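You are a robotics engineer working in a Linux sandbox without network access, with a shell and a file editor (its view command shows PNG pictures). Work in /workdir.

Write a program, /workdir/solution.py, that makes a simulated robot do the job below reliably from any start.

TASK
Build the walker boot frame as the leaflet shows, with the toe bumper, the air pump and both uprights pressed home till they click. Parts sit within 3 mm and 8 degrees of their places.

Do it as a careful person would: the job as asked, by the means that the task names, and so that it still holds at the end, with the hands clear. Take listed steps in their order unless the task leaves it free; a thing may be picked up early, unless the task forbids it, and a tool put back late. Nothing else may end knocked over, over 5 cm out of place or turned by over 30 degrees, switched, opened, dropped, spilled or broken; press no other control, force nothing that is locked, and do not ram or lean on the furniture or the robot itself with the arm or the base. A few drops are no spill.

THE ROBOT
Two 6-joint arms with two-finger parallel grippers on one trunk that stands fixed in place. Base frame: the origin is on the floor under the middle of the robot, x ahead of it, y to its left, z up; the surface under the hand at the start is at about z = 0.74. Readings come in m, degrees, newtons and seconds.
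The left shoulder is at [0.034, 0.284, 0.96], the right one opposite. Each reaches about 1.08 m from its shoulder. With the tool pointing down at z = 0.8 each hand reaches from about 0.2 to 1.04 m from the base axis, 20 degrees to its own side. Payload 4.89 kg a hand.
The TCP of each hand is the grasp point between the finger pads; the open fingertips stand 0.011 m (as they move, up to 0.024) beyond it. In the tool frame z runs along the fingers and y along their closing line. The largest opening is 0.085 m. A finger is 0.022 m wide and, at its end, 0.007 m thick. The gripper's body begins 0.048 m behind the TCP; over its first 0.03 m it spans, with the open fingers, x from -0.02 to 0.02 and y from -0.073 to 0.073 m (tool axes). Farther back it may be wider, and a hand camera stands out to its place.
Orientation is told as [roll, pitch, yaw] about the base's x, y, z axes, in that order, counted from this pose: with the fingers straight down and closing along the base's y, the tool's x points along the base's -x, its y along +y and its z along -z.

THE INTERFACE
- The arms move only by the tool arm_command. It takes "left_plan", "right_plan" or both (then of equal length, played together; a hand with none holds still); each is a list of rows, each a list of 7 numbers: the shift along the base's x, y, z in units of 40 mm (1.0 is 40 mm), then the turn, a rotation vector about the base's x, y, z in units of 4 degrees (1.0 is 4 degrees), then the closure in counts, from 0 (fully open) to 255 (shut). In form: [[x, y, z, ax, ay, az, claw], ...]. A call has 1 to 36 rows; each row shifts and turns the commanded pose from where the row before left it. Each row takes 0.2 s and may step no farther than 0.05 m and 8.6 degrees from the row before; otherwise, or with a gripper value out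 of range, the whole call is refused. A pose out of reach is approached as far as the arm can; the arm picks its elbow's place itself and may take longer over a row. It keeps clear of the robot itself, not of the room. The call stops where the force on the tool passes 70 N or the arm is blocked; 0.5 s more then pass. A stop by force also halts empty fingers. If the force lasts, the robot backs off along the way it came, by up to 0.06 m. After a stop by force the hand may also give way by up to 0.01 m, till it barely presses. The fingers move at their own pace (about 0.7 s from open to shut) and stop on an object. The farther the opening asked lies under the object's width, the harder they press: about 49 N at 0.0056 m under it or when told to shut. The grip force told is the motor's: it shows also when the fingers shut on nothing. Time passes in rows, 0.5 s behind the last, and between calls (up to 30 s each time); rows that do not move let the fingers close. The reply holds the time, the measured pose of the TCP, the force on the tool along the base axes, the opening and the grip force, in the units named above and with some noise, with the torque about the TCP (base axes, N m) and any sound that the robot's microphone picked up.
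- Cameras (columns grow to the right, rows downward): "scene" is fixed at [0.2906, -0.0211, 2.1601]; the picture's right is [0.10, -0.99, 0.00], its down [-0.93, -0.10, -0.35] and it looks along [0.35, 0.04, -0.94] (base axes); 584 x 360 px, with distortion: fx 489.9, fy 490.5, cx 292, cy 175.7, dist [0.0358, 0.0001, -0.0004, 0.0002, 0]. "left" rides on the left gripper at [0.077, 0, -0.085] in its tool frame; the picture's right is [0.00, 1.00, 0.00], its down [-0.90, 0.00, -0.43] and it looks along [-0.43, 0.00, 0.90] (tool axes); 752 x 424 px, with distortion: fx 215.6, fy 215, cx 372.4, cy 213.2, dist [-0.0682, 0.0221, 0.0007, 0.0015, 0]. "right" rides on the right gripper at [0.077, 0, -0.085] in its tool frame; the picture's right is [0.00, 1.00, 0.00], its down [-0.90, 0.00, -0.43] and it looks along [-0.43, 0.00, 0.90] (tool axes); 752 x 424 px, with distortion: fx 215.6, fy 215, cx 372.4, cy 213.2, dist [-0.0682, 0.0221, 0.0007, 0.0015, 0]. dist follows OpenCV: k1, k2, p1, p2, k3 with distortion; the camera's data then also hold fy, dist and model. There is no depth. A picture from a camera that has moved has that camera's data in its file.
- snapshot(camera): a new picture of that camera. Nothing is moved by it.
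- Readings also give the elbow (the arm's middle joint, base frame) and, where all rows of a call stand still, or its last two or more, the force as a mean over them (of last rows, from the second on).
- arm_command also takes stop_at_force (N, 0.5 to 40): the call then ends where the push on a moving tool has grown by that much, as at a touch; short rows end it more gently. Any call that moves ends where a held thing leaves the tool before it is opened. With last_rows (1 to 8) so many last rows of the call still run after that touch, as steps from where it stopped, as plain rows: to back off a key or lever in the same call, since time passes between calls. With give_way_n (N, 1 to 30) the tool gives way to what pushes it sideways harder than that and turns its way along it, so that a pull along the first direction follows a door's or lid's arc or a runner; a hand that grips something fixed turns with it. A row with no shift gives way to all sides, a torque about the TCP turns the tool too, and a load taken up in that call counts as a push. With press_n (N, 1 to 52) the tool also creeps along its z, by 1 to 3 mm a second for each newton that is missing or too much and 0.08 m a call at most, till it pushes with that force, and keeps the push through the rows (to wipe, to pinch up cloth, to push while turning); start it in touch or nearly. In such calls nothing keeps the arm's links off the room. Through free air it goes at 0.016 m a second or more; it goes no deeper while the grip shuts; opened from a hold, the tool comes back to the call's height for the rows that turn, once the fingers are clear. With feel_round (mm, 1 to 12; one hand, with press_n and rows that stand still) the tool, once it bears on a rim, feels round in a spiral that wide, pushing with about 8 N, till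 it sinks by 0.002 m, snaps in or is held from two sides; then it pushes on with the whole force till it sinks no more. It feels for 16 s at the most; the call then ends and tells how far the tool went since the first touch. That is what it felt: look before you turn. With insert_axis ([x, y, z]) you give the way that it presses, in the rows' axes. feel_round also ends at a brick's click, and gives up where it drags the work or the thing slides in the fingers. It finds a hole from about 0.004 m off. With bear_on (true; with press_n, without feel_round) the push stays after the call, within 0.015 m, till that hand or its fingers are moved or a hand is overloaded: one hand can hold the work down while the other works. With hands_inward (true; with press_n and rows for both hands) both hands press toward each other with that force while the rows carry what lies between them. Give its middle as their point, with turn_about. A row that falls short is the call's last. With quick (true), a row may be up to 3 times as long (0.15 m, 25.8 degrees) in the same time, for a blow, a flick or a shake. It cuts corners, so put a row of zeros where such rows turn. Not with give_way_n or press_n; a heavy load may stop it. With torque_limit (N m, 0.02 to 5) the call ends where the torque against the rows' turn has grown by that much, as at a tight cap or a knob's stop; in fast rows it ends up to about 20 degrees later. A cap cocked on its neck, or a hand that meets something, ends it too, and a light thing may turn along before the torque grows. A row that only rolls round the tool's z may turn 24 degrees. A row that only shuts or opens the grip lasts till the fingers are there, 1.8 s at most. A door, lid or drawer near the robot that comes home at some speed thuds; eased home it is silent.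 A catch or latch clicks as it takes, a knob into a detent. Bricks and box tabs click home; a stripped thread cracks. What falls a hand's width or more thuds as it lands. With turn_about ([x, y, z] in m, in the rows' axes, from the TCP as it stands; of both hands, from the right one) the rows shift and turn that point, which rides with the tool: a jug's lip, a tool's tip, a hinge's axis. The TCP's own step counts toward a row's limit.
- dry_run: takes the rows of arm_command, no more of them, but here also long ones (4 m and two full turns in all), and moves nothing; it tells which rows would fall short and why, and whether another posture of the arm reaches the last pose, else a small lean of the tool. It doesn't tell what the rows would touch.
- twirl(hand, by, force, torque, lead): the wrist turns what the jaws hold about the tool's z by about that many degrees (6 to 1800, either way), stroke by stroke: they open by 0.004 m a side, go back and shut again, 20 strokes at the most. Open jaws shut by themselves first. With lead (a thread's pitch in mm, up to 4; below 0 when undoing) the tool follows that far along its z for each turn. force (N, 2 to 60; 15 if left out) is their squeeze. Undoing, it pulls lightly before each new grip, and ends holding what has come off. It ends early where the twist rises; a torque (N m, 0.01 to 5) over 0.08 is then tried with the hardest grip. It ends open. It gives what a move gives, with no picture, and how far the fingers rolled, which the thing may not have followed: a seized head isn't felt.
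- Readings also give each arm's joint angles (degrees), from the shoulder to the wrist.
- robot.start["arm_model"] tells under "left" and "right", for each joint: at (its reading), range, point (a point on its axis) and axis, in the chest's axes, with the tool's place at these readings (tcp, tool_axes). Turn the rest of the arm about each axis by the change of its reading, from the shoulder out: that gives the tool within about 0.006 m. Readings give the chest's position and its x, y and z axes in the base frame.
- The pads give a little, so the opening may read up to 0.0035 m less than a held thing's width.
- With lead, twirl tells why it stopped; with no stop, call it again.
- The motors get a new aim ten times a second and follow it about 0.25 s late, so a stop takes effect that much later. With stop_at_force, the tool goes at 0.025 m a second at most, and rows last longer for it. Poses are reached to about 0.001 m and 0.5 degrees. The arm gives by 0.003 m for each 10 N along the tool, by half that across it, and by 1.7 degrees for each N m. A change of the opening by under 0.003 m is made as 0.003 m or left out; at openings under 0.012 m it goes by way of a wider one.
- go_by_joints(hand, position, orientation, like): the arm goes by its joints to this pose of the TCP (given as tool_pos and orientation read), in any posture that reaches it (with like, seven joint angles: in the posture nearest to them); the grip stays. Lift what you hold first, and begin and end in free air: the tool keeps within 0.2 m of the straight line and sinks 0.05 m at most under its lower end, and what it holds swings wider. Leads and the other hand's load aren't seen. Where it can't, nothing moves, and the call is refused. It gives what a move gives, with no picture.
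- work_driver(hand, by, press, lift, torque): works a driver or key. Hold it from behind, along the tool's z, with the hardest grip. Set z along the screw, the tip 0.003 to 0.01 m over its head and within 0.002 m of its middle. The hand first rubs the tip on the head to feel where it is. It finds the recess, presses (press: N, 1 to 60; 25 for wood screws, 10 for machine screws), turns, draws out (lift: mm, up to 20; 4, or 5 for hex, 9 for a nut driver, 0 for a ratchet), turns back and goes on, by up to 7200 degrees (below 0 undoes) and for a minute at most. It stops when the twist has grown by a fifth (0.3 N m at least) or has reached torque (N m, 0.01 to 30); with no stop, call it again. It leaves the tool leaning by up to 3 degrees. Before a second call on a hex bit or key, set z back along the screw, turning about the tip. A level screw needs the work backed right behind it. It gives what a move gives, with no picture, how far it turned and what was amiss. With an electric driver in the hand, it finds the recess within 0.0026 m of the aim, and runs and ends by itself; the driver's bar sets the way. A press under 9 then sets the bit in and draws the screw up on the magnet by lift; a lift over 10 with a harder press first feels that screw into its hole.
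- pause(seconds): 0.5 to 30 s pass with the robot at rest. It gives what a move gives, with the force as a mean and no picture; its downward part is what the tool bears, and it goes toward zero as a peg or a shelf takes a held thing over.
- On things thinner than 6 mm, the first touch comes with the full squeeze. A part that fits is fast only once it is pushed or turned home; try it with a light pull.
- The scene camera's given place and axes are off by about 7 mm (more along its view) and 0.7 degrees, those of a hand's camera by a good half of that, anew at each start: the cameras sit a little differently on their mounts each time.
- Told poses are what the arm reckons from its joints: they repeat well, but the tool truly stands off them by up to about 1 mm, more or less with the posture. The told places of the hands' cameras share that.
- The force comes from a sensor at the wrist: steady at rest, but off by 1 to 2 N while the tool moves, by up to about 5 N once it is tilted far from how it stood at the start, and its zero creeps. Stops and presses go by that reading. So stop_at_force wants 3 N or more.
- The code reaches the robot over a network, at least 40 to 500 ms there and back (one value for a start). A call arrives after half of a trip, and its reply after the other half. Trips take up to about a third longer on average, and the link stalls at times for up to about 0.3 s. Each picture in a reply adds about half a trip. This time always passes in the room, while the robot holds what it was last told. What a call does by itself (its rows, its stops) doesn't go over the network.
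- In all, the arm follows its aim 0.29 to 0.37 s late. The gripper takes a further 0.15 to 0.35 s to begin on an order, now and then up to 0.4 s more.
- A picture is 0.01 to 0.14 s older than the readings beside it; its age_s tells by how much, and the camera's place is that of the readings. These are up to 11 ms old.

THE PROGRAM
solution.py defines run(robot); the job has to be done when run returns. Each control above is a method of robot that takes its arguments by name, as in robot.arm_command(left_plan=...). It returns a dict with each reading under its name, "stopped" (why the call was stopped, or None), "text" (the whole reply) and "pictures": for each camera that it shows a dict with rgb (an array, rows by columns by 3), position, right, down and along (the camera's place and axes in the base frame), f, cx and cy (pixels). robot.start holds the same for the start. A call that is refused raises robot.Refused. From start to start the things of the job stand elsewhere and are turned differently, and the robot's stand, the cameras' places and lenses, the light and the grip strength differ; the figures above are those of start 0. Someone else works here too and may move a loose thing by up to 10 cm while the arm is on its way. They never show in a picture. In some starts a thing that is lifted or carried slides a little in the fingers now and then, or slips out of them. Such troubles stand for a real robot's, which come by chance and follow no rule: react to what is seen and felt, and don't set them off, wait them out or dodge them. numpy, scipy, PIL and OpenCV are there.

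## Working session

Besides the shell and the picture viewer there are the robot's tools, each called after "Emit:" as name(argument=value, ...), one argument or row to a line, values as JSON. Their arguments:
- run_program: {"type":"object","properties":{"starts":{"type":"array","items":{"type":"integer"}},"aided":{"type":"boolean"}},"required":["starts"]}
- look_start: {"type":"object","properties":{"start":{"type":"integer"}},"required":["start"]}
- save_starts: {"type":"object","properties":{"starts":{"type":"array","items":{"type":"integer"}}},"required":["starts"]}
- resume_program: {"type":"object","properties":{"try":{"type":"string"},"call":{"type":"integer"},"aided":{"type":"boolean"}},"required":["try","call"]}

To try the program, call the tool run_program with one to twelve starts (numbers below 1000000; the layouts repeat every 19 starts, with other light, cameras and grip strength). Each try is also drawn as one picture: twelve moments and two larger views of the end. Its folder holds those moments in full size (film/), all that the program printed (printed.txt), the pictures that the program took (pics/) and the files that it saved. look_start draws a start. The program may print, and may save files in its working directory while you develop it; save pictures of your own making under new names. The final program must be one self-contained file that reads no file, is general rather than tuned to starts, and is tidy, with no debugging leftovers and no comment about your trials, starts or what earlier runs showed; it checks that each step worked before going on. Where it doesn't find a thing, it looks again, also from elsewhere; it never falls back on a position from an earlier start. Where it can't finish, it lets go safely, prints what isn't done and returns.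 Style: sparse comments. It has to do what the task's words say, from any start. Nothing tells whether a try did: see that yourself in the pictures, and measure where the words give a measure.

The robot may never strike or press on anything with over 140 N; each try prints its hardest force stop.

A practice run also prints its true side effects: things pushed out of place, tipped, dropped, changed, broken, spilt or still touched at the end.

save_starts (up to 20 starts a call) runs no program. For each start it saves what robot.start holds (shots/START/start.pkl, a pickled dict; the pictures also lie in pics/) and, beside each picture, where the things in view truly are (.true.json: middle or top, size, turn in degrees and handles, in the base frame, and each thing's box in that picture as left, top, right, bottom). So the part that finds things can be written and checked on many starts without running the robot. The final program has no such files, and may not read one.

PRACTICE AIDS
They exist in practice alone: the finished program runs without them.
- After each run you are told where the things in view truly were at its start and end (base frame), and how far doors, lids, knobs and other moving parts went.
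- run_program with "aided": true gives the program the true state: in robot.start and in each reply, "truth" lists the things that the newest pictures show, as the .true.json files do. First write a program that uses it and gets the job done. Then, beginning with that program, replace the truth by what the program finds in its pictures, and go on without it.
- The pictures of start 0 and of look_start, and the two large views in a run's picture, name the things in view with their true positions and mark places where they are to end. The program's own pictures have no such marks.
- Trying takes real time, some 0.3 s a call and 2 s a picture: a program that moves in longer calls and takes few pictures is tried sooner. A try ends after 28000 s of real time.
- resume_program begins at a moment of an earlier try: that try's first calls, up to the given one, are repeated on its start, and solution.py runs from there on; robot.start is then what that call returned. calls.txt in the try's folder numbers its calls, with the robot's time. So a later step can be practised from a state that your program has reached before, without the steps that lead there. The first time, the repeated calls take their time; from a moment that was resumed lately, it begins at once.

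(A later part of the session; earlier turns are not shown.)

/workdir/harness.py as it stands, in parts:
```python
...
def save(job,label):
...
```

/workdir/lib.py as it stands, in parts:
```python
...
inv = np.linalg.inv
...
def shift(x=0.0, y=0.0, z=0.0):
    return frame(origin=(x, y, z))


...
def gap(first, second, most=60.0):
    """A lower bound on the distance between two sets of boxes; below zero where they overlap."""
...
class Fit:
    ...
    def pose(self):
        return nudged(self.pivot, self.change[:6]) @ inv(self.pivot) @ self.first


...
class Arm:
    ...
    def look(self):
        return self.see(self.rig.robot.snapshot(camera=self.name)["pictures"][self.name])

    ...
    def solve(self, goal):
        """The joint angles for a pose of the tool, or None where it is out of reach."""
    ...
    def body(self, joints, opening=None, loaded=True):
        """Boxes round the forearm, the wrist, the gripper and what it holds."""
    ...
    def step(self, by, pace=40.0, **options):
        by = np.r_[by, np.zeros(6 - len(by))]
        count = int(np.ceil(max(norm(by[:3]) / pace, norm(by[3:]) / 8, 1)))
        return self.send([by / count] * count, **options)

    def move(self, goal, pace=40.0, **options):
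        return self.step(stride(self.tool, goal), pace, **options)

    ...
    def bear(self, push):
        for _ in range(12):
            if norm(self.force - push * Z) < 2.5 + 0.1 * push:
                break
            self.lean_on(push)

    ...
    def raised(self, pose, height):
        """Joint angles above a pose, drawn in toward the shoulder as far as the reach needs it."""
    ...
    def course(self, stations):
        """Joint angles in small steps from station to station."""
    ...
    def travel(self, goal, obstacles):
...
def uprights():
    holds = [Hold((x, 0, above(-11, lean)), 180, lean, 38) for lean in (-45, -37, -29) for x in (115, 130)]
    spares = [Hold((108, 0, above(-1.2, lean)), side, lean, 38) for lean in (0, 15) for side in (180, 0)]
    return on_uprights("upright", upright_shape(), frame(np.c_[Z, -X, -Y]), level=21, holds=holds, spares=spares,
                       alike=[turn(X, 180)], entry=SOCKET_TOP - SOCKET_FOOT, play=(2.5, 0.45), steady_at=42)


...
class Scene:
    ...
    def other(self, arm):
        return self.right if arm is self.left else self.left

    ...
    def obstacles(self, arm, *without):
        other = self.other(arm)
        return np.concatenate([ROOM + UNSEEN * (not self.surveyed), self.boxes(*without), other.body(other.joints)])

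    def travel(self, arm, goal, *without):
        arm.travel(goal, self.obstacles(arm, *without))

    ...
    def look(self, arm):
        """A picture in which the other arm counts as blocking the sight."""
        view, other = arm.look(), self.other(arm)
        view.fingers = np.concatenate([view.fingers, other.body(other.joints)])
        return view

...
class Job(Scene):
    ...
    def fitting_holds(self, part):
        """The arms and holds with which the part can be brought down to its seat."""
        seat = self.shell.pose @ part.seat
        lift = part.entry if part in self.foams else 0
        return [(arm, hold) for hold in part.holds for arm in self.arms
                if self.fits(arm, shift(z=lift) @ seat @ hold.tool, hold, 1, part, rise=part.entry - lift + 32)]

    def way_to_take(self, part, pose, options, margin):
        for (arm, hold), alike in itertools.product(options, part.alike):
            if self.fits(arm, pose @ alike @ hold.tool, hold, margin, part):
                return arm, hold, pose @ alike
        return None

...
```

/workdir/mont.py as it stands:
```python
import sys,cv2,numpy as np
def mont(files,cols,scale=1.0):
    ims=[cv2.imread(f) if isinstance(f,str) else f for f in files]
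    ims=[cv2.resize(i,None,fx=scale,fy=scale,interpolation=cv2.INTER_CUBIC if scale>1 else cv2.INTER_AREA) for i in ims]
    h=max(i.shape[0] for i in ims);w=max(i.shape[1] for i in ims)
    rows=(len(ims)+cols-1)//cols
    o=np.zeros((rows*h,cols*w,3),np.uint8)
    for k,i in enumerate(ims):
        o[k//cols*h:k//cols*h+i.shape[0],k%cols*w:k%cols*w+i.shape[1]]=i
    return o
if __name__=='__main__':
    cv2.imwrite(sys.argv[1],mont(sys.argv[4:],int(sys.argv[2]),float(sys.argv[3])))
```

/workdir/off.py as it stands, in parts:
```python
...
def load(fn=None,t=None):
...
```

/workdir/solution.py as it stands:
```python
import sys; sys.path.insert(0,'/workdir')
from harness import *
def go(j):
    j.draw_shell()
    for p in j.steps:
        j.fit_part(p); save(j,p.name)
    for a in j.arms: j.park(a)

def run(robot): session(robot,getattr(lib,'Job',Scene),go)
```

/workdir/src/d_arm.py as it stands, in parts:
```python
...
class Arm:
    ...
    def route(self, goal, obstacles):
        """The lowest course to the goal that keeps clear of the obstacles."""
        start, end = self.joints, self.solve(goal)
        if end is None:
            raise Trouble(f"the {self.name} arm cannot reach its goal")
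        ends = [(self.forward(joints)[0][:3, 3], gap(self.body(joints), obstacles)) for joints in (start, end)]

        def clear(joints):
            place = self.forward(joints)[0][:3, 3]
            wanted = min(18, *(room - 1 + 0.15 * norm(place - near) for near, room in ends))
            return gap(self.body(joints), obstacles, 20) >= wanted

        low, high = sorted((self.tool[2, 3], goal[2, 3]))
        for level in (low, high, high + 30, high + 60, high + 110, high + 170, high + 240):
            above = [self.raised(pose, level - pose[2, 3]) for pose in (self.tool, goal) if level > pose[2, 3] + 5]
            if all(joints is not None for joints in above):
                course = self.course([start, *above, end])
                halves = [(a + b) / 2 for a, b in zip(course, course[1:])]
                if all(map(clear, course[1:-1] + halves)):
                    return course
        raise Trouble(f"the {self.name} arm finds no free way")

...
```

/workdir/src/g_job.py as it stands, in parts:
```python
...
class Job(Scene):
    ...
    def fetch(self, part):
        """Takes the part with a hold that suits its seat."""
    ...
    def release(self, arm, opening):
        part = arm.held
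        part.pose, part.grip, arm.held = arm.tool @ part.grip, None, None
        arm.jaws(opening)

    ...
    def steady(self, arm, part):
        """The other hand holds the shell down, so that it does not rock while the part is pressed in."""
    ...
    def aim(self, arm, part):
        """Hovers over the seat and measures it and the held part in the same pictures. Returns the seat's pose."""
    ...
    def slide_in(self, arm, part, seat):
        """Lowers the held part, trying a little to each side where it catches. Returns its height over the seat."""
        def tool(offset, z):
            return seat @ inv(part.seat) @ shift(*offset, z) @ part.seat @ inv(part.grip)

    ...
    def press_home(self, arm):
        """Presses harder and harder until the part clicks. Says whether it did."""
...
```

```bash
cd /workdir && cat src/f_scene.py
```

```text
# ---------------------------------------------------------------- keeping track of the things

ROOM = [box((600, 1300), (-700, 700), (600, TABLE)), box((1115, 1300), (380, 700), (600, 870)),
        box((1240, 1300), (-700, 700), (600, 1300))]
UNSEEN = [box((600, 1300), (-700, 700), (600, 840)), box((1060, 1300), (-700, 700), (600, 1000))]
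SURVEY = {"left": [(790, 410), (960, 300), (900, 70), (730, 150)], "right": [(770, -310), (940, -260), (760, -80)]}
PARK = {"left": hand_pose((560, 480, 1000), 180), "right": hand_pose((560, -480, 1000), 180)}
OVERHEAD = [(180, lean) for lean in (0, 10, 20, 30, 40)]
ROUGHLY, LOOSELY, CLOSELY = (5, 5, 4, 0.5, 0.5, 5), (4, 4, 0.8, 0.2, 0.2, 4), (1.5, 1.5, 0.6, 0.15, 0.15, 1.5)


class Scene:
    """The robot and what it knows of the table."""

    def __init__(self, robot):
        self.robot, self.reply = robot, robot.start
        self.left, self.right = self.arms = Arm(self, "left"), Arm(self, "right")
        self.shell = Part("shell", shell_shape())
        self.leaflet = Part("leaflet", leaflet_shape())
        self.board = Part("board", board_shape())
        self.insole, self.pump, self.bumper, self.uprights = insole(), pump(), bumper(), uprights()
        self.foams = [self.insole, *wedges()]
        self.guides = (sleeves("wide guide", guide_shape("black", 75, 39.2), 85, (3, 0.45))
                       + sleeves("narrow guide", guide_shape("blue", 69, 33.2), 150, (2, 0.45)))
        self.tips = sleeves("tip", tip_shape(), 195, (2, 0.4))
        self.steps = [*self.foams, self.pump, self.bumper, *self.uprights, *self.guides, *self.tips]
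        self.parts = [self.shell, self.leaflet, *self.steps, self.board]
        self.surveyed = False
        self.clicks = 0

    def other(self, arm):
        return self.right if arm is self.left else self.left

    def where(self, part):
        return self.shell.pose @ part.seat if part.placed else part.pose

    def boxes(self, *without):
        """Boxes round the things that are known and not held."""
        things = [part for part in self.parts if part.pose is not None and part.grip is None and part not in without]
        return np.concatenate([np.empty((0, 4, 4))] + [self.where(part) @ part.shape.boxes for part in things])

    def obstacles(self, arm, *without):
        other = self.other(arm)
        return np.concatenate([ROOM + UNSEEN * (not self.surveyed), self.boxes(*without), other.body(other.joints)])

    def travel(self, arm, goal, *without):
        arm.travel(goal, self.obstacles(arm, *without))

    def park(self, arm):
        if apart(arm.tool, PARK[arm.name])[0] > 5:
            self.travel(arm, PARK[arm.name])

    def look(self, arm):
        """A picture in which the other arm counts as blocking the sight."""
        view, other = arm.look(), self.other(arm)
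        view.fingers = np.concatenate([view.fingers, other.body(other.joints)])
        return view

    def look_at(self, arm, target, distance=300, stances=OVERHEAD):
        """A view of the target from the first stance that is free, or None."""
        obstacles = self.obstacles(arm)
        for side, lean in stances:
            goal = viewpoint(target, distance, side, lean)
            joints = arm.solve(goal)
            if joints is not None and gap(arm.body(joints), obstacles) > 12:
                arm.travel(goal, obstacles)
                return self.look(arm)
        return None

    def survey(self, arm):
        self.park(self.other(arm))
        views = [self.look_at(arm, np.array([*target, TABLE])) for target in SURVEY[arm.name]]
        return [view for view in views if view]

    def find(self, part, views, corners=WORKTOP, spread=LOOSELY):
        """Searches the views for the part and notes its pose. Says whether it was there."""
        blockers = self.boxes(*self.parts) if part is self.board else self.boxes(part)
        taken = self.boxes(part, self.board)
        best, least = None, 1.05 if part in (self.leaflet, self.board) else 1.2
        for view in views:
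            for score, pose in spot(view, part.shape, part.rest, blockers, corners)[:3]:
                if score + 1 > least:
                    fit = adjust(Fit(part.shape, pose, spread, blockers), [view])
                    merit = (score + fit.support) * min(1, 0.7 + fit.seen / 100)
                    if merit > least and (part is self.board or gap(fit.pose @ part.shape.boxes, taken) > -4):
                        best, least = fit.pose, merit
        if best is not None:
            part.pose = best
        return best is not None

    def calibrate(self, arm):
        """Finds the camera's errors by viewing the insole from all round."""
        shape, target = self.insole.shape, self.insole.middle
        guesses = {}
        for side, lean, distance in [(180, 20, 190), (100, 0, 250), (60, -25, 170), (0, -30, 200), (-80, 0, 170),
                                     (-120, 20, 230)]:
            view = self.look_at(arm, target, distance, [(side, lean), (side + 20, lean), (side, lean - 15)])
            if view and self.find(self.insole, [view], self.insole.around(30), ROUGHLY):
                guesses[view] = self.insole.pose
        if len(guesses) < 4:
            return False
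        fit = Fit(shape, self.insole.settled(), (8, 8, 0.7, 0.2, 0.2, 3), self.boxes(*self.parts))
        adjust(fit, list(guesses), (2, 3, 1.5, 1.5), arm.lens, guesses)
        self.insole.pose = fit.pose
        return fit.support > 0.75

    def take_stock(self):
        views = [view for arm in self.arms for view in self.survey(arm)]
        for part in self.parts:
            if not self.find(part, views, spread=ROUGHLY):
                raise Trouble(f"the {part.name} was not found")
        self.surveyed = True
        for arm in self.arms[::-1]:
            self.park(self.other(arm))
            if not self.calibrate(arm):
                raise Trouble(f"the {arm.name} camera could not be checked against the insole")
        for part in self.parts:
            if part is not self.insole and not self.find(part, views, part.around(25)):
                raise Trouble(f"the {part.name} was not found")
        if self.board.pose[:3, 0] @ (self.insole.middle - self.board.middle) < 0:
            self.board.pose = self.board.pose @ turn(Z, 180)
```

```bash
cd /workdir && cat src/g_job.py; cat harness.py dev.sh lg.sh build.sh
```

```text
# ---------------------------------------------------------------- the work

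IN_HAND = (1.5, 1, 0.8, 0.4, 1.5, 0.6, 0.02)
AT_SEAT = (1.5, 1.5, 0.4, 0.1, 0.1, 0.4)


def probes(play, count):
    """Offsets to try, the likeliest first, spaced so that one of them lies within the play."""
    steps = np.array(list(itertools.product(range(-5, 6), repeat=2))) * np.multiply(play, 1.7)
    return steps[np.argsort(norm(steps, axis=1), kind="stable")[:count]]


class Job(Scene):

    def fits(self, arm, pose, hold, margin, *without, rise=50):
        """Whether the arm can come down to the pose and keep 'margin' from the things beside its fingers."""
        joints = arm.solve(pose)
        if joints is None or arm.solve(shift(z=rise) @ pose) is None:
            return False
        body = arm.body(joints, hold.open, loaded=False)
        beside = np.concatenate([ROOM[1:], self.boxes(self.board, *without)])
        return gap(body, np.concatenate([ROOM[:1], self.board.pose @ self.board.shape.boxes])) > -1 and \
            gap(body, beside) > margin

    def fitting_holds(self, part):
        """The arms and holds with which the part can be brought down to its seat."""
        seat = self.shell.pose @ part.seat
        lift = part.entry if part in self.foams else 0
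        return [(arm, hold) for hold in part.holds for arm in self.arms
                if self.fits(arm, shift(z=lift) @ seat @ hold.tool, hold, 1, part, rise=part.entry - lift + 32)]

    def way_to_take(self, part, pose, options, margin):
        for (arm, hold), alike in itertools.product(options, part.alike):
            if self.fits(arm, pose @ alike @ hold.tool, hold, margin, part):
                return arm, hold, pose @ alike
        return None

    def places(self, part):
        """Free places to put a part down, each with the way it would rest there."""
        flat = [carry(self.board.pose, (x, 0, 0))[:2] for x in (-10, 15, -35)]
        spots = [(place, shift(z=TABLE + 8)) for place in flat]
        table = grid([[680, -400], [950, 480]], 45, TABLE).reshape(-1, 3)[:, :2]
        spots += [(place, shift(z=TABLE)) for place in sorted(table, key=lambda p: norm(p - part.middle[:2]))]
        others = self.boxes(part, self.board)
        for (place, rest), yaw in itertools.product(spots, (-90, -110, -70, -135)):
            pose = shift(*place) @ turn(Z, yaw) @ shift(*-part.shape.middle[:2]) @ rest
            boxes = pose @ part.shape.boxes
            if gap(boxes, others) > 20 and gap(shift(z=1.5) @ boxes, self.board.pose @ self.board.shape.boxes) > 0:
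                yield pose, rest

    def relay(self, part, options):
        """Moves the part to a place from which it can be taken for fitting."""
        for margin in (6, 1.5):
            ways = [(arm, hold, part.pose @ alike) for hold in part.spares + part.holds for arm in self.arms
                    for alike in part.alike if self.fits(arm, part.pose @ alike @ hold.tool, hold, margin, part)]
            for place, rest in self.places(part) if ways else ():
                if not self.way_to_take(part, place, options, 6):
                    continue
                for (arm, hold, pose), alike in itertools.product(ways, part.alike):
                    if self.fits(arm, place @ alike @ hold.tool, hold, 6, part):
                        part.pose = pose
                        self.pick(arm, part, hold)
                        return self.put_down(arm, hold, place @ alike, rest)
        raise Trouble(f"there is no way to take the {part.name}")

    def fetch(self, part):
        """Takes the part with a hold that suits its seat."""
        options = self.fitting_holds(part)
        if not options:
            raise Trouble(f"the seat of the {part.name} is out of reach")
        for _ in range(3):
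            way = self.way_to_take(part, part.pose, options, 6) or self.way_to_take(part, part.pose, options, 2.5)
            if way:
                arm, hold, part.pose = way
                self.pick(arm, part, hold)
                return arm, hold
            self.relay(part, options)
        raise Trouble(f"the {part.name} could not be taken")

    def carried(self):
        return [arm.tool @ arm.held.grip @ arm.held.shape.boxes for arm in self.arms if arm.held]

    def refit(self, part, views, spread=CLOSELY, pivot=None):
        blockers = np.concatenate([self.boxes(part), *self.carried()])
        fit = adjust(Fit(part.shape, part.settled(), spread, blockers, pivot), views)
        part.pose = fit.pose
        return fit

    def check_grip(self, arm, view, spread=IN_HAND):
        part = arm.held
        squash = min(1.0, arm.opening / part.soft) if part.soft else 1.0
        fit = adjust(Fit(part.shape, view.tool @ part.grip, spread, self.boxes(), view.tool @ shift(z=12), squash), [view])
        part.grip = inv(view.tool) @ fit.pose
        return fit

    def pick(self, arm, part, hold):
        self.park(self.other(arm))
        arm.claw = counts(hold.open)
        self.travel(arm, shift(z=50) @ part.pose @ hold.tool)
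        views = [self.look(arm)]
        self.refit(part, views, LOOSELY)
        arm.move(shift(z=12) @ part.settled() @ hold.tool)
        views.append(self.look(arm))
        self.refit(part, views)
        arm.move(part.pose @ hold.tool, stop_at_force=5)
        arm.jaws(hold.shut)
        miss = inv(arm.tool) @ part.pose @ hold.tool
        part.grip, arm.held = shift(miss[0, 3], 0, miss[2, 3]) @ inv(hold.tool), part
        if part is not self.shell:
            arm.step(25 * Z)

    def release(self, arm, opening):
        part = arm.held
        part.pose, part.grip, arm.held = arm.tool @ part.grip, None, None
        arm.jaws(opening)

    def put_down(self, arm, hold, place, rest):
        part = arm.held
        self.travel(arm, shift(z=25) @ place @ inv(part.grip))
        self.check_grip(arm, self.look(arm))
        arm.move(shift(z=-3) @ place @ inv(part.grip), stop_at_force=3.5)
        self.release(arm, hold.open)
        part.rest = rest
        arm.step(45 * Z)

    def workable(self, pose, margin):
        """Whether every step could be done with the shell at this pose."""
        actual, todo = self.shell.pose, [part for part in self.steps if not part.placed]
        self.shell.pose = pose
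        try:
            for part in todo:
                options = self.fitting_holds(part)
                if not options or part in self.uprights and not self.way_to_take(part, part.pose, options, margin):
                    return False
                arm, hold = options[0]
                if part.steady_at and self.steadying_pose(arm, part, pose @ part.seat @ hold.tool) is None:
                    return False
                part.placed = True
            return True
        finally:
            self.shell.pose = actual
            for part in todo:
                part.placed = False

    def shell_place(self):
        """A pose for the shell in which the arms reach all its seats, and to which the way is free."""
        shell, others = self.shell, self.boxes(self.shell)
        start = shell.settled()
        offsets = itertools.product(range(-20, 21, 10), range(-60, 61, 15), (0, 4, -4))
        poses = [shift(895 + x, 80 + y, TABLE) @ turn(Z, -78 + yaw)
                 for x, y, yaw in sorted(offsets, key=lambda by: norm(np.multiply(by, (1, 0.5, 3))))]
        for margin, pose in itertools.product((8, 4), poses):
            rooms = [gap(stepped(start, share * stride(start, pose)) @ shell.shape.boxes, others)
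                     for share in np.linspace(0, 1, 7)]
            if rooms[-1] > margin and min(rooms) > min(margin, rooms[0] - 1) and self.workable(pose, margin):
                return pose
        raise Trouble("there is no place for the shell")

    def draw_shell(self):
        arm, shell, goal = self.left, self.shell, self.shell_place()
        hold = Hold((SOCKET_X, -SOCKET_Y, 73), 180, 0, 18.9, spare=10)
        self.pick(arm, shell, hold)
        arm.step(3 * Z)
        arm.move(shift(z=3) @ goal @ inv(shell.grip), pace=12)
        arm.step(-3 * Z)
        self.release(arm, hold.open)
        shell.pose = goal
        arm.step(55 * Z)
        self.refit(shell, [self.look(arm)], LOOSELY)

    def steadying_pose(self, arm, part, tool):
        """Where the other hand can hold the shell down while this one works at the given pose."""
        helper = self.other(arm)
        busy = np.concatenate([arm.body(arm.solve(shift(z=z) @ tool), 55) for z in (0, part.entry + 30)])
        top, end = (INSIDE + 8, 0) if part.steady_at > 0 else (INSIDE + 34, 180)
        for lean, side in itertools.product((0, 10, 20, 30, 40), (0, 30, 60, 90)):
            hold = Hold((part.steady_at, 0, above(top, lean)), end + side * (1 if end else -1), lean, 0)
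            pose = self.shell.pose @ hold.tool
            joints = helper.solve(pose)
            if joints is not None and helper.solve(shift(z=25) @ pose) is not None:
                body = helper.body(joints, 0)
                if gap(body, busy) > 15 and gap(shift(z=4) @ body, self.boxes(part)) > 1:
                    return pose
        return None

    def steady(self, arm, part):
        """The other hand holds the shell down, so that it does not rock while the part is pressed in."""
        helper, pose = self.other(arm), self.steadying_pose(arm, part, self.shell.pose @ part.seat @ inv(part.grip))
        if pose is None:
            raise Trouble("no hand can hold the shell down")
        helper.claw = counts(0)
        self.travel(helper, shift(z=25) @ pose)
        helper.tare()
        helper.move(shift(z=-6) @ pose, stop_at_force=4)
        helper.bear(28)

    def aim(self, arm, part):
        """Hovers over the seat and measures it and the held part in the same pictures. Returns the seat's pose."""
        seat, views = self.shell.pose @ part.seat, []
        post = self.uprights[int(part.seat[1, 3] < 0)]
        for height in (32, 7):
            goal = shift(z=part.entry + height) @ seat @ inv(part.grip)
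            arm.move(goal) if views else self.travel(arm, goal)
            views.append(self.look(arm))
            self.check_grip(arm, views[-1])
            self.refit(self.shell, views, AT_SEAT, seat)
            seat = self.shell.pose @ part.seat
            if post.placed and part in self.guides + self.tips:
                stand = self.where(post)
                blockers = np.concatenate([self.boxes(post), *self.carried()])
                fit = adjust(Fit(post.shape, stand, (1, 0.7, 0.7, 0.3, 0.3, 0.3), blockers, stand), views)
                seat = fit.pose @ inv(stand) @ seat
        return seat

    def slide_in(self, arm, part, seat):
        """Lowers the held part, trying a little to each side where it catches. Returns its height over the seat."""
        def tool(offset, z):
            return seat @ inv(part.seat) @ shift(*offset, z) @ part.seat @ inv(part.grip)

        height, centre, offsets = part.entry + 0.5, np.zeros(2), list(probes(part.play, 13))
        inside = False
        arm.tare()
        while offsets:
            offset = centre + offsets.pop(0)
            arm.move(tool(offset, height + 2.5))
            arm.move(tool(offset, -3), stop_at_force=8 if part.steady_at else 4)
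            height = (arm.tool[:3, 3] - tool(offset, 0)[:3, 3]) @ self.shell.pose[:3, 2]
            if height < min(part.entry - 4.5, 12):
                break
            if height < part.entry - 20 and not inside:
                inside, centre, offsets = True, offset, list(probes((0.45, 9), 9))[1:]
        return height

    def press_home(self, arm):
        """Presses harder and harder until the part clicks. Says whether it did."""
        before = self.clicks
        for _ in range(20):
            if self.clicks > before or arm.force[2] > 56:
                break
            arm.lean_on(min(arm.force[2] + 9, 60))
        arm.bear(0)
        return self.clicks > before

    def fit_part(self, part):
        arm, hold = self.fetch(part)
        if part.steady_at:
            self.steady(arm, part)
        seat = self.aim(arm, part)
        self.slide_in(arm, part, seat)
        if part.steady_at:
            self.press_home(arm)
        self.release(arm, hold.width + 4 if part in self.foams else hold.open)
        part.placed = True
        arm.step(-45 * arm.tool[:3, 2])
        if part.steady_at:
            self.other(arm).bear(0)
            self.other(arm).step(40 * Z)


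"""Dev harness: logs calls and fits, checkpoints the job for resume_program."""
import os, sys, pickle, time, glob, traceback
import numpy as np
import lib
from lib import *
np.set_printoptions(precision=2, suppress=True, linewidth=200)
LOG=None; REC=[]; CALLS=[0]; JOB=[None]; PIC=[0]
def log(*a):
    print(*a,file=LOG,flush=True)
def f(v,n=1): return '['+' '.join(f'{x:.{n}f}' for x in np.ravel(v))+']'
def pp(P): return f(P[:3,3])+f(Rotation.from_matrix(P[:3,:3]).as_euler('xyz',degrees=True))
def short(t):
    if not t: return ''
    return 'TOUCH' if 'changed by as much' in t else 'LEFT-TOOL' if 'left the tool' in t else t
def oth(r,h):
    F=r[('right' if h=='left' else 'left')+'_force']
    return 'other'+f(F,0) if norm(F)>7 else ''
class Spy:
    def __init__(s,r): s.r=r; s.start=r.start; s.Refused=r.Refused; s.truth={}
    def __getattr__(s,name):
        fn=getattr(s.r,name)
        def call(**k):
            CALLS[0]+=1
            r=fn(**k)
            if name=='snapshot':
                PIC[0]+=1
                for p in r['pictures'].values(): p['n']=CALLS[0]
                if r.get('truth'): s.truth=r['truth']
                log(f'#{CALLS[0]} snap {k["camera"]}'); return r
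            o={a:b for a,b in k.items() if 'plan' not in a}
            for h in('left','right'):
                if h+'_plan' in k or name=='pause':
                    R=np.array(k.get(h+'_plan',[[0]*7]))
                    extra={a:b for a,b in r.items() if a not in s.start and 'mean' not in a and a!='truth' and 'allow' not in a and 'stopped in' not in a and 'so far' not in a}
                    log(f'#{CALLS[0]} t{r["t"]:.1f} {h[0].upper()} n{len(R)} {f(R[:,:3].sum(0)*40)}{f(R[:,3:6].sum(0)*4,0)} c{int(R[-1,6])} {o or ""} -> {f(np.array(r[h+"_tool_pos"])*1000)} F{f(r[h+"_force"])} T{f(r[h+"_torque"],2)} w{r[h+"_grip_width"]*1000:.1f} g{r[h+"_grasp_force"]:.0f} {short(r["stopped"])} {extra or ""} {oth(r,h)}')
            return r
        return call
_adjust=lib.adjust
def name_of(shape):
    j=JOB[0]
    for p in (j.parts if j else []):
        if p.shape is shape: return p.name
    return 'insole%.2f'%(shape.size[1]/92) if shape.colour=='navy' else '?'
def spy_adjust(fits,views,*a,**k):
    r=_adjust(fits,views,*a,**k)
    caller=sys._getframe(1).f_code.co_name
    if caller not in('find','check_grip','<listcomp>'): record(caller,[fits],views)
    return r
def record(caller,fits,views):
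    if 1:
        for t in fits:
            log(f'   fit[{caller}] {name_of(t.shape)} v{[v.picture.get("n") for v in views]} sup{t.support:.2f} n{t.seen} tinge{views[-1].tinge(t.shape,t.drawn(t.change),t.blockers):.2f} d{f(t.change,2)} {pp(t.pose)}')
            for v in views:
                REC.append(dict(n=v.picture.get('n'),name=name_of(t.shape),pose=t.drawn(t.change),rigid=t.pose,squash=t.squash,first=t.first,spread=t.spread,pivot=t.pivot,blockers=t.blockers,errors=v.lens.errors.copy(),tints=list(v.lens.tints[-9:]),fingers=v.fingers,caller=caller,meta={a:b for a,b in v.picture.items() if a!='rgb'}))
_cg=lib.Job.check_grip
def spy_cg(self,arm,view,*a,**k):
    r=_cg(self,arm,view,*a,**k)
    if isinstance(r,Fit): record('grip',[r],[view])
    return r
lib.Job.check_grip=spy_cg
lib.adjust=spy_adjust
_find=lib.Scene.find
def spy_find(self,part,views,*a,**k):
    ok=_find(self,part,views,*a,**k)
    log(f'   find {part.name} v{[v.picture.get("n") for v in views]} {pp(part.pose) if ok else None}')
    return ok
lib.Scene.find=spy_find
def spy(name,show=lambda r:r):
    fn=getattr(lib.Job,name,None)
    if fn is None: return
    def w(self,*a,**k):
        t=time.process_time(); tag=' '.join(x.name if hasattr(x,'name') else pp(x.tool) if isinstance(x,Hold) else '' for x in a)
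        log('>>',name,tag); r=fn(self,*a,**k)
        if show: log('<<',name,show(r))
        return r
    setattr(lib.Job,name,w)
for n in('pick','relay','steady','aim','fit_part','put_down','recover'): spy(n,None)
spy('shell_place',pp); spy('slide_in'); spy('press_home')
def key(r): return '%.2f_%.4f_%.4f'%(r['t'],r['left_tool_pos'][0],r['right_tool_pos'][1])
def save(job,label):
    job.reply=job.robot.pause(seconds=0.5) if False else job.reply
    job.left.send(np.zeros((1,6)))
    S=dict(reply={a:b for a,b in job.reply.items() if a!='pictures'},start=job.first,calls=CALLS[0],parts=[{a:b for a,b in vars(p).items() if a in('pose','grip','placed','rest')} for p in job.parts],
      arms=[dict(errors=a.lens.errors,tints=a.lens.tints,bias=a.bias,claw=a.claw,held=job.parts.index(a.held) if a.held else None) for a in job.arms],
      rest={a:b for a,b in vars(job).items() if isinstance(b,(bool,float,int,np.ndarray))})
    os.makedirs('/workdir/ckpt',exist_ok=True)
    pickle.dump(S,open('/workdir/ckpt/'+key(job.reply)+'.pkl','wb'))
    log(f'== checkpoint {label} call {CALLS[0]}'); print(f'ckpt {label}: {CALLS[0]}')
def begin(robot,cls):
    global LOG
    LOG=open('log.txt','w'); spy=Spy(robot); CALLS[0]=0; REC.clear()
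    if robot.start['t']>0:
        k=np.array(key(robot.start).split('_'),float)
        fn=max((n for n in glob.glob('/workdir/ckpt/*.pkl') if (abs(np.array(n[14:-4].split('_'),float)-k)<[.35,.002,.002]).all()),key=os.path.getmtime)
        S=pickle.load(open(fn,'rb')); spy.start=S['start']; job=cls(spy); job.reply=robot.start; CALLS[0]=S['calls']
        for p,d in zip(job.parts,S['parts']): vars(p).update(d)
        for a,d in zip(job.arms,S['arms']):
            a.lens.errors,a.lens.tints,a.bias,a.claw=d['errors'],d['tints'],d['bias'],d['claw']; a.held=job.parts[d['held']] if d['held'] is not None else None
        vars(job).update(S['rest'])
    else: job=cls(spy)
    job.first={a:b for a,b in spy.start.items()}; JOB[0]=job
    return job
def session(robot,cls,fn):
    job=begin(robot,cls); t=time.process_time()
    try: fn(job)
    except Exception: log(traceback.format_exc()); print(traceback.format_exc()[-600:])
    pickle.dump(REC,open('fits.pkl','wb')); log('cpu',time.process_time()-t)
#!/bin/bash
# usage: dev.sh  (body of def go(j) on stdin)
cd /workdir; cat src/[a-z]_*.py > lib.py; python -m py_compile lib.py
{ echo "import sys; sys.path.insert(0,'/workdir')"; echo "from harness import *"; cat; echo; echo "def run(robot): session(robot,getattr(lib,'Job',Scene),go)"; } > solution.py; python -m py_compile solution.py
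#!/bin/bash
# compact log of the last (or given) run: lg.sh [dir|-] [grep pattern]
cd /workdir; d=$1; [ -z "$d" -o "$d" = - ] && d=$(ls -d runs/* | tail -1)
grep -E "${2:-.}" $d/log.txt | grep -v ' snap ' | sed -E "s/\{'stop_at_force': ([0-9.]+)\}/sf\1/; s/stopped in row ([0-9]+) \((left|right) hand\): the force on the tool changed.*/TOUCH r\1/; s/-0\.0+([] ])/0\1/g; s/([[ ])0\.0+([] ])/\10\2/g; s/\[-?0 -?0 -?0\]//g; s/, 'insert_axis': \[0, 0, -1\]//; s/ T\[[^]]*\]//; s/ +/ /g" | cut -c1-${W:-210}
#!/bin/bash
# usage: build.sh [tail.py]
cd /workdir; cat src/[a-z]_*.py > lib.py; cat lib.py $@ > solution.py; python -m py_compile solution.py
```

```bash
cd /workdir && nproc && free -g | head -2 && ls runs | tail -5 && cat off.py fv.py && W=170 ./lg.sh runs/018_start0 | tail -42
```

```text
2
               total        used        free      shared  buff/cache   available
Mem:               3           0           3           0           0           3
014_start0
015_start0
016_start0
017_start0
018_start0
"""Offline Job from a checkpoint."""
import pickle,glob,os,numpy as np,lib
from lib import *
np.set_printoptions(precision=1,suppress=True,linewidth=200)
def load(fn=None,t=None):
    fs=sorted(glob.glob('/workdir/ckpt/*.pkl'),key=os.path.getmtime)
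    if t is not None: fs=[f for f in fs if abs(float(f[14:].split('_')[0])-t)<1]
    S=pickle.load(open(fn or fs[-1],'rb'))
    class R: start=S['start']
    j=Job(R); j.reply=S.get('reply',j.reply)
    for p,d in zip(j.parts,S['parts']): vars(p).update(d)
    for a,d in zip(j.arms,S['arms']):
        a.lens.errors,a.lens.tints,a.bias,a.claw=d['errors'],d['tints'],d['bias'],d['claw']; a.held=j.parts[d['held']] if d['held'] is not None else None
    vars(j).update(S['rest']); return j
import json
def layout(n):
    """Job with true poses of saved start n."""
    class R: start=pickle.load(open(f'/workdir/shots/{n}/start.pkl','rb'))
    j=Job(R); j.surveyed=True; T={}
    for f in glob.glob(f'/workdir/shots/{n}/pics/*.true.json'):
        d=json.load(open(f)); d=d if isinstance(d,list) else d.get('things') or list(d.values())[0]
        for t in d: T[t['name'],tuple(np.round(t['centre'],3))]=t
    for t in T.values():
        k=[k for k in('shell','insole','green','yellow','red','tip','upright','wide','narrow','bumper','pump','board','leaflet') if k in t['name']]
        if not k: continue
        k=k[0]; c=np.array(t['centre'])*1000
        p=[p for p in j.parts if k in p.name and p.pose is None]
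        if not p: continue
        p=p[0]; s=p.shape
        if k=='upright': p.pose=shift(*c)@turn(Z,t['yaw']+90)@shift(-107.5)
        elif k=='leaflet': p.pose=shift(c[0],c[1],740)@turn(Z,t['yaw'])@shift(0,-84)
        else: p.pose=shift(c[0],c[1],758 if k=='insole' else 740)@turn(Z,t['yaw'])@shift(-s.middle[0]*(k in('insole','green','yellow','red')))
    return j
"""fv.py [run|-] size cols n[:name][:raw|full] ...  -> v/a.png with fit overlays"""
import sys,pickle,glob,re,cv2,numpy as np
from lib import *
from mont import mont
import lib
class R: start=pickle.load(open('/workdir/shots/0/start.pkl','rb'))
J=getattr(lib,'Job',Scene)(R); SH={p.name:p.shape for p in J.parts}
def rundir(a): return sorted(glob.glob('/workdir/runs/*'))[-1] if a=='-' else glob.glob('/workdir/runs/'+a+('*' if '_' not in a else ''))[0]
def load(d):
    snaps=[int(l.split()[0][1:]) for l in open(d+'/log.txt') if re.match(r'#\d+ snap',l)]
    files=[f for f in sorted(glob.glob(d+'/pics/*.png'),key=lambda f:int(f.split('/')[-1].split('_')[0])) if not f.split('/')[-1].startswith('000')]
    files=files[len(files)-len(snaps):]
    return dict(zip(snaps,files)),pickle.load(open(d+'/fits.pkl','rb'))
def view(files,r):
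    L=Lens(); L.errors=r['errors']; L.tints=list(r['tints'])
    v=View(dict(r['meta'],rgb=cv2.imread(files[r['n']])[:,:,::-1]),L,finger_boxes(85)); v.fingers=r['fingers']; return v
def draw(v,recs,size,raw=False,full=False,pad=14):
    U=np.vstack([v.project(carry(r['pose'],SH[r['name']].points)) for r in recs])
    lo=np.clip(U.min(0)-pad,0,[740,412]).astype(int);hi=np.clip(U.max(0)+pad,lo+10,[752,424]).astype(int)
    if full: lo,hi=np.array([150,0]),np.array([600,424])
    k=size/max(hi-lo)
    im=cv2.resize(np.ascontiguousarray(v.picture['rgb'][lo[1]:hi[1],lo[0]:hi[0],::-1]),None,fx=k,fy=k,interpolation=cv2.INTER_CUBIC)
    for r in [] if raw else recs:
        pts,px,n,w=trace(v,SH[r['name']],r['pose'],r['blockers'],1.5)
        for u,q,ww in zip(v.project(pts),px,w):
            cv2.circle(im,tuple(np.round((u-lo+.5)*k-.5).astype(int).tolist()),1,(0,0,255) if ww<.4 or norm(u-q)>.8 else (0,255,0),-1)
    return im
if __name__=='__main__':
    d=rundir(sys.argv[1]); files,REC=load(d); ims=[]
    for a in sys.argv[4:]:
        t=a.split(':'); n=int(t[0]); names=[x for x in t[1:] if x not in('raw','full')]
        recs={r['name']:r for r in REC if r['n']==n and (not names or any(x in r['name'] for x in names))}
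        if recs: im=draw(view(files,list(recs.values())[0]),list(recs.values()),int(sys.argv[2]),'raw' in t,'full' in t)
        else: im=cv2.imread(files[n]); im=cv2.resize(im,None,fx=int(sys.argv[2])/752,fy=int(sys.argv[2])/752,interpolation=cv2.INTER_AREA)
        cv2.putText(im,str(n),(2,12),0,.45,(0,255,255),1); ims.append(im)
    cv2.imwrite('/workdir/v/a.png',mont(ims,int(sys.argv[3])))
 fit[refit] far upright v[205, 207] sup0.92 n254 tinge1.00 d[0.06 -0.14 -0.58 -0.07 0 0 0] [768.5 81.6 760.5][0 0.1 88.4]
#208 t379.1 L n1 [-0.5 0 -13.2] c105 sf5 -> [771.6 212.2 773.6] F[0.4 1.7 2.8] w50.0 g0 
#209 t382.0 L n3 [0 0.0 0] c165 -> [771.6 212.3 773.6] F[0.8 2.1 3.0] w38.1 g48 
#210 t383.2 L n1 [0 0.0 25.0] c165 -> [771.5 212.2 798.1] F[-0.1 2.0 1.3] w38.1 g48 
>> steady left far upright
#211 t389.0 R n19 [339.2 506.1 -169.1][19 -25 70] c255 -> [900.0 26.9 832.1] F[-1.8 0.2 -0.2] w0.0 g38 
#212 t391.4 R n1 [0.2 0 -32.0] c255 sf4 -> [900.0 26.9 804.9] F[-2.0 -0.4 1.0] w0.0 g39 TOUCH 
#213 t392.6 R n1 [0.3 0.9 -3.9] c255 -> [900.3 26.8 803.6] F[-3.6 -2.3 5.5] w0.0 g38 
#214 t393.8 R n1 [0.1 0.6 -3.9] c255 -> [900.3 26.9 802.7] F[-4.3 -2.4 10.1] w0.0 g39 
#215 t395.0 R n1 [0 0.5 -4.0] c255 -> [900.3 26.9 802.3] F[-5.7 -4.5 15.6] w0.0 g39 
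#216 t396.2 R n1 [-0.5 -0.2 -3.4] c255 -> [900.1 26.7 802.0] F[-7.0 -5.0 20.8] w0.0 g39 
#217 t397.4 R n1 [-0.9 -0.7 -1.7] c255 -> [900.0 26.7 801.9] F[-4.7 -2.7 23.5] w0.0 g39 
#218 t398.6 R n1 [-0.5 -0.4 -1.1] c255 -> [899.9 26.6 801.9] F[-2.2 -2.2 24.1] w0.0 g39 
>> aim left far upright
Traceback (most recent call last):
 File "/workdir/harness.py", line 105, in session
 try: fn(job)
 ~~^^^^^
 File "solution.py", line 6, in go
 j.fit_part(p); save(j,p.name)
 ~~~~~~~~~~^^^
 File "/workdir/harness.py", line 73, in w
 log('>>',name,tag); r=fn(self,*a,**k)
 ~~^^^^^^^^^^^^^
 File "/workdir/lib.py", line 1222, in fit_part
 seat = self.aim(arm, part)
 File "/workdir/harness.py", line 73, in w
 log('>>',name,tag); r=fn(self,*a,**k)
 ~~^^^^^^^^^^^^^
 File "/workdir/lib.py", line 1177, in aim
 arm.move(goal) if views else self.travel(arm, goal)
 ~~~~~~~~~~~^^^^^^^^^^^
 File "/workdir/lib.py", line 898, in travel
 arm.travel(goal, self.obstacles(arm, *without))
 ~~~~~~~~~~^^^^^^^^^^^^^^^^^^^^^^^^^^^^^^^^^^^^^
 File "/workdir/lib.py", line 736, in travel
 poses = [self.forward(joints)[0] for joints in self.route(goal, obstacles)]
 ~~~~~~~~~~^^^^^^^^^^^^^^^^^
 File "/workdir/lib.py", line 733, in route
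 raise Trouble(f"the {self.name} arm finds no free way")
lib.Trouble: the left arm finds no free way
cpu 4.640322806
```

View /workdir/start0/pics/000_scene.png

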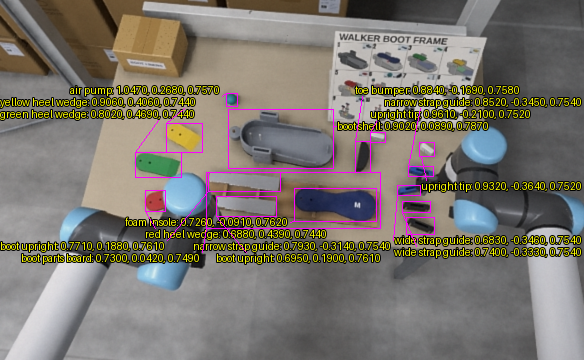

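```bash
cd /workdir && python - <<'E'
import re
s=open('src/g_job.py').read()
s=s.replace("""        arm, hold = self.fetch(part)
        if part.steady_at:
""","""        arm, hold = self.fetch(part)
        self.travel(arm, shift(z=part.entry + 32) @ self.shell.pose @ part.seat @ inv(part.grip))
        if part.steady_at:
""")
s=s.replace("""            goal = shift(z=part.entry + height) @ seat @ inv(part.grip)
            arm.move(goal) if views else self.travel(arm, goal)
""","""            if views:
                arm.move(shift(z=part.entry + height) @ seat @ inv(part.grip))
""")
open('src/g_job.py','w').write(s)
E
./dev.sh <<'E'
def go(j):
    p=j.uprights[0]
    arm,hold=j.fetch(p)
    j.travel(arm, shift(z=p.entry + 32) @ j.shell.pose @ p.seat @ inv(p.grip))
    save(j,'hover')
    j.steady(arm,p)
    seat=j.aim(arm,p)
    save(j,'aimed')
    j.slide_in(arm,p,seat)
    arm.look()
    j.press_home(arm)
    arm.look()
    j.release(arm,hold.open); p.placed=True
    log(pp(inv(j.shell.pose)@p.pose))
    arm.step(-45*arm.tool[:3,2]); j.other(arm).bear(0); j.other(arm).step(40*Z)
    save(j,'far upright')
E
```

```text
(no output)
```

Emit:
resume_program(
  try="runs/018_start0",
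  call=202,
)

```text
start 0: the program ran to its end; ended at 383 s after 8 calls; force stops 0; side effects: wb upright1 is still touched; picture: runs/019_start0/film.png
truly, at the start (base frame, m): boot shell middle [0.902, 0.089, 0.787], turned -94.0 degrees; foam insole middle [0.726, -0.091, 0.762], turned -91.0 degrees; green heel wedge middle [0.802, 0.469, 0.744], turned -98.0 degrees; yellow heel wedge middle [0.906, 0.406, 0.744], turned -115.0 degrees; red heel wedge middle [0.688, 0.439, 0.744], turned -67.0 degrees; wide strap guide middle [0.683, -0.346, 0.754], turned -108.0 degrees; narrow strap guide middle [0.793, -0.314, 0.754], turned -74.0 degrees; upright tip middle [0.961, -0.21, 0.752], turned -101.0 degrees; wide strap guide middle [0.74, -0.333, 0.754], turned -92.0 degrees; narrow strap guide middle [0.852, -0.345, 0.754], turned -102.0 degrees; upright tip middle [0.932, -0.364, 0.752], turned -125.0 degrees; toe bumper middle [0.884, -0.169, 0.758], turned -96.0 degrees; air pump middle [1.047, 0.268, 0.757], turned -98.0 degrees; boot upright middle [0.695, 0.19, 0.761], turned -1.0 degrees; boot upright middle [0.771, 0.188, 0.761], turned -1.0 degrees; boot parts board middle [0.73, 0.042, 0.749], turned -91.0 degrees
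truly, at the end (base frame, m): boot shell middle [0.895, 0.081, 0.787], turned -78.0 degrees; foam insole middle [0.898, 0.074, 0.776], turned -78.0 degrees; green heel wedge middle [0.887, 0.123, 0.784], turned -78.0 degrees; yellow heel wedge middle [0.884, 0.136, 0.793], turned -78.0 degrees; red heel wedge middle [0.881, 0.149, 0.802], turned -78.0 degrees; wide strap guide middle [0.683, -0.346, 0.754], turned -108.0 degrees; narrow strap guide middle [0.793, -0.314, 0.754], turned -74.0 degrees; upright tip middle [0.961, -0.21, 0.752], turned -101.0 degrees; wide strap guide middle [0.74, -0.333, 0.754], turned -92.0 degrees; narrow strap guide middle [0.852, -0.345, 0.754], turned -102.0 degrees; upright tip middle [0.932, -0.364, 0.752], turned -125.0 degrees; toe bumper middle [0.926, -0.064, 0.79], turned -79.0 degrees; air pump middle [0.865, 0.224, 0.817], turned -176.0 degrees; boot upright middle [0.695, 0.19, 0.761], turned -1.0 degrees; boot upright middle [0.771, 0.188, 0.786], turned -1.0 degrees; boot parts board middle [0.73, 0.042, 0.749], turned -91.0 degrees
t @ inv(p.grip))
    ~~~~~~~~^^^^^^^^^^^^^^^^^^^^^^^^^^^^^^^^^^^^^^^^^^^^^^^^^^^^^^^^^^^^^^^^^^
  File "/workdir/lib.py", line 898, in travel
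    arm.travel(goal, self.obstacles(arm, *without))
    ~~~~~~~~~~^^^^^^^^^^^^^^^^^^^^^^^^^^^^^^^^^^^^^
  File "/workdir/lib.py", line 736, in travel
    poses = [self.forward(joints)[0] for joints in self.route(goal, obstacles)]
                                                   ~~~~~~~~~~^^^^^^^^^^^^^^^^^
  File "/workdir/lib.py", line 733, in route
    raise Trouble(f"the {self.name} arm finds no free way")
lib.Trouble: the left arm finds no free way
```

```bash
cd /workdir && cat > /tmp/t.py <<'E'
import sys; sys.path.insert(0,'/workdir')
from off import *
j=load(); p=j.uprights[0]
opts=j.fitting_holds(p); arm,hold,pose=j.way_to_take(p,p.pose,opts,6)
print(arm.name,len(opts))
p.pose=pose; p.grip=inv(hold.tool); arm.held=p
T0=shift(z=25)@pose@hold.tool; goal=shift(z=p.entry+32)@j.shell.pose@p.seat@hold.tool
a,b=arm.solve(T0),arm.solve(goal); print(a,b); print(T0,goal)
obs=j.obstacles(arm)
for level in (0,30,60,110,170,240):
    L=goal[2,3]+level
    ab=[arm.raised(q,L-q[2,3]) for q in (T0,goal) if L>q[2,3]+5]
    print(level,ab)
    if all(x is not None for x in ab):
        c=arm.course([a,*ab,b]); print(np.array([gap(arm.body(q),obs) for q in c]))
E
python /tmp/t.py
```

```text
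left 12
[ -7.9  47.6  84.1 122.5  45.9  76.8] [ 14.4  49.   61.4 152.2 108.   19. ]
[[ -0.   -1.   -0.  772.5]
 [ -0.7   0.   -0.7 213.5]
 [  0.7   0.   -0.7 797.9]
 [  0.    0.    0.    1. ]] [[ -0.7  -0.2   0.7 932.9]
 [ -0.1   1.    0.1 134.9]
 [ -0.7   0.   -0.7 997.8]
 [  0.    0.    0.    1. ]]
0 [array([-7.9, 33.7, 75.3, 99.8, 45.9, 76.8])]
[12.8 14.1 12.5 45.8 60.  60.  60.  60.  60.  60.  60.  60.  52.9 37.2 21.7  6.9  0.7  7.4 22.9 23.8 26.9 25.7 17.  21.5 32.5]
30 [array([-7.9, 32.5, 72.7, 96. , 45.9, 76.8]), array([ 14.4,  47.5,  59.5, 148.8, 108. ,  19. ])]
[12.8 12.5 21.9 60.  60.  60.  60.  60.  60.  60.  60.  60.  60.  60.  47.  36.8 30.7 29.3 35.2 40.5 51.9 41.4 42.2 51.5 60.  32.5]
60 [array([-7.9, 31.5, 69.8, 92.1, 45.9, 76.8]), array([ 14.4,  46.2,  57.2, 145.3, 108. ,  19. ])]
[12.8 11.7 18.8 55.7 60.  60.  60.  60.  60.  60.  60.  60.  60.  60.  60.  60.  60.  60.  56.8 60.  60.  60.  60.  60.  60.  60.  60.  32.5]
110 [array([-7.9, 30.5, 64. , 85.2, 45.9, 76.8]), array([ 14.4,  44.8,  52.4, 139. , 108. ,  19. ])]
[12.8 10.5 12.3 46.1 60.  60.  60.  60.  60.  60.  60.  60.  60.  60.  60.  60.  60.  60.  60.  60.  60.  60.  60.  60.  60.  60.  60.  60.  60.  60.  32.5]
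170 [array([-7.9, 30.5, 55.2, 76.5, 45.9, 76.8]), array([ 14.4,  44.2,  44.6, 130.6, 108. ,  19. ])]
[12.8  7.6 15.7 48.2 60.  60.  60.  60.  60.  60.  60.  60.  60.  60.  60.  60.  60.  60.  60.  60.  60.  60.  60.  60.  60.  60.  60.  60.  60.  60.  60.  60.  60.  32.5]
240 [array([-7.9, 32.7, 41.3, 64.8, 45.9, 76.8]), array([ 14.4,  46.1,  30.9, 118.8, 108. ,  19. ])]
[12.8  4.4 13.1 43.8 60.  60.  60.  60.  60.  60.  60.  60.  60.  60.  60.  60.  60.  60.  60.  60.  60.  60.  60.  60.  60.  60.  60.  60.  60.  60.  60.  60.  60.  60.  60.  60.  60.  32.5]
```

```bash
cd /workdir && python - <<'E'
s=open('src/d_arm.py').read()
s=s.replace("""            above = [self.raised(pose, level - pose[2, 3]) for pose in (self.tool, goal) if level > pose[2, 3] + 5]
            if all(joints is not None for joints in above):
                course = self.course([start, *above, end])
""","""            up, down = ([self.raised(pose, height) for height in np.arange(level - pose[2, 3], 5, -60)]
                        for pose in (self.tool, goal))
            if all(joints is not None for joints in up + down):
                course = self.course([start, *up[::-1], *down, end])
""")
open('src/d_arm.py','w').write(s)
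E
./dev.sh <<'E'
def go(j):
    p=j.uprights[0]
    arm,hold=j.fetch(p)
    j.travel(arm, shift(z=p.entry + 32) @ j.shell.pose @ p.seat @ inv(p.grip))
    save(j,'hover')
    j.steady(arm,p)
    seat=j.aim(arm,p)
    save(j,'aimed')
    j.slide_in(arm,p,seat)
    arm.look()
    j.press_home(arm)
    arm.look()
    j.release(arm,hold.open); p.placed=True
    log(pp(inv(j.shell.pose)@p.pose))
    arm.step(-45*arm.tool[:3,2]); j.other(arm).bear(0); j.other(arm).step(40*Z)
    save(j,'far upright')
E
```

```text
(no output)
```

Emit:
resume_program(
  try="runs/018_start0",
  call=202,
)

```text
start 0: the program ran to its end; ended at 384 s after 8 calls; force stops 0; side effects: wb upright1 is still touched; picture: runs/020_start0/film.png
truly, at the start (base frame, m): boot shell middle [0.902, 0.089, 0.787], turned -94.0 degrees; foam insole middle [0.726, -0.091, 0.762], turned -91.0 degrees; green heel wedge middle [0.802, 0.469, 0.744], turned -98.0 degrees; yellow heel wedge middle [0.906, 0.406, 0.744], turned -115.0 degrees; red heel wedge middle [0.688, 0.439, 0.744], turned -67.0 degrees; wide strap guide middle [0.683, -0.346, 0.754], turned -108.0 degrees; narrow strap guide middle [0.793, -0.314, 0.754], turned -74.0 degrees; upright tip middle [0.961, -0.21, 0.752], turned -101.0 degrees; wide strap guide middle [0.74, -0.333, 0.754], turned -92.0 degrees; narrow strap guide middle [0.852, -0.345, 0.754], turned -102.0 degrees; upright tip middle [0.932, -0.364, 0.752], turned -125.0 degrees; toe bumper middle [0.884, -0.169, 0.758], turned -96.0 degrees; air pump middle [1.047, 0.268, 0.757], turned -98.0 degrees; boot upright middle [0.695, 0.19, 0.761], turned -1.0 degrees; boot upright middle [0.771, 0.188, 0.761], turned -1.0 degrees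; boot parts board middle [0.73, 0.042, 0.749], turned -91.0 degrees
truly, at the end (base frame, m): boot shell middle [0.895, 0.081, 0.787], turned -78.0 degrees; foam insole middle [0.898, 0.074, 0.776], turned -78.0 degrees; green heel wedge middle [0.887, 0.123, 0.784], turned -78.0 degrees; yellow heel wedge middle [0.884, 0.136, 0.793], turned -78.0 degrees; red heel wedge middle [0.881, 0.149, 0.802], turned -78.0 degrees; wide strap guide middle [0.683, -0.346, 0.754], turned -108.0 degrees; narrow strap guide middle [0.793, -0.314, 0.754], turned -74.0 degrees; upright tip middle [0.961, -0.21, 0.752], turned -101.0 degrees; wide strap guide middle [0.74, -0.333, 0.754], turned -92.0 degrees; narrow strap guide middle [0.852, -0.345, 0.754], turned -102.0 degrees; upright tip middle [0.932, -0.364, 0.752], turned -125.0 degrees; toe bumper middle [0.926, -0.064, 0.79], turned -79.0 degrees; air pump middle [0.865, 0.224, 0.817], turned -176.0 degrees; boot upright middle [0.695, 0.19, 0.761], turned -1.0 degrees; boot upright middle [0.771, 0.188, 0.786], turned -1.0 degrees; boot parts board middle [0.73, 0.042, 0.749], turned -91.0 degrees
t @ inv(p.grip))
    ~~~~~~~~^^^^^^^^^^^^^^^^^^^^^^^^^^^^^^^^^^^^^^^^^^^^^^^^^^^^^^^^^^^^^^^^^^
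  File "/workdir/lib.py", line 899, in travel
    arm.travel(goal, self.obstacles(arm, *without))
    ~~~~~~~~~~^^^^^^^^^^^^^^^^^^^^^^^^^^^^^^^^^^^^^
  File "/workdir/lib.py", line 737, in travel
    poses = [self.forward(joints)[0] for joints in self.route(goal, obstacles)]
                                                   ~~~~~~~~~~^^^^^^^^^^^^^^^^^
  File "/workdir/lib.py", line 734, in route
    raise Trouble(f"the {self.name} arm finds no free way")
lib.Trouble: the left arm finds no free way
```

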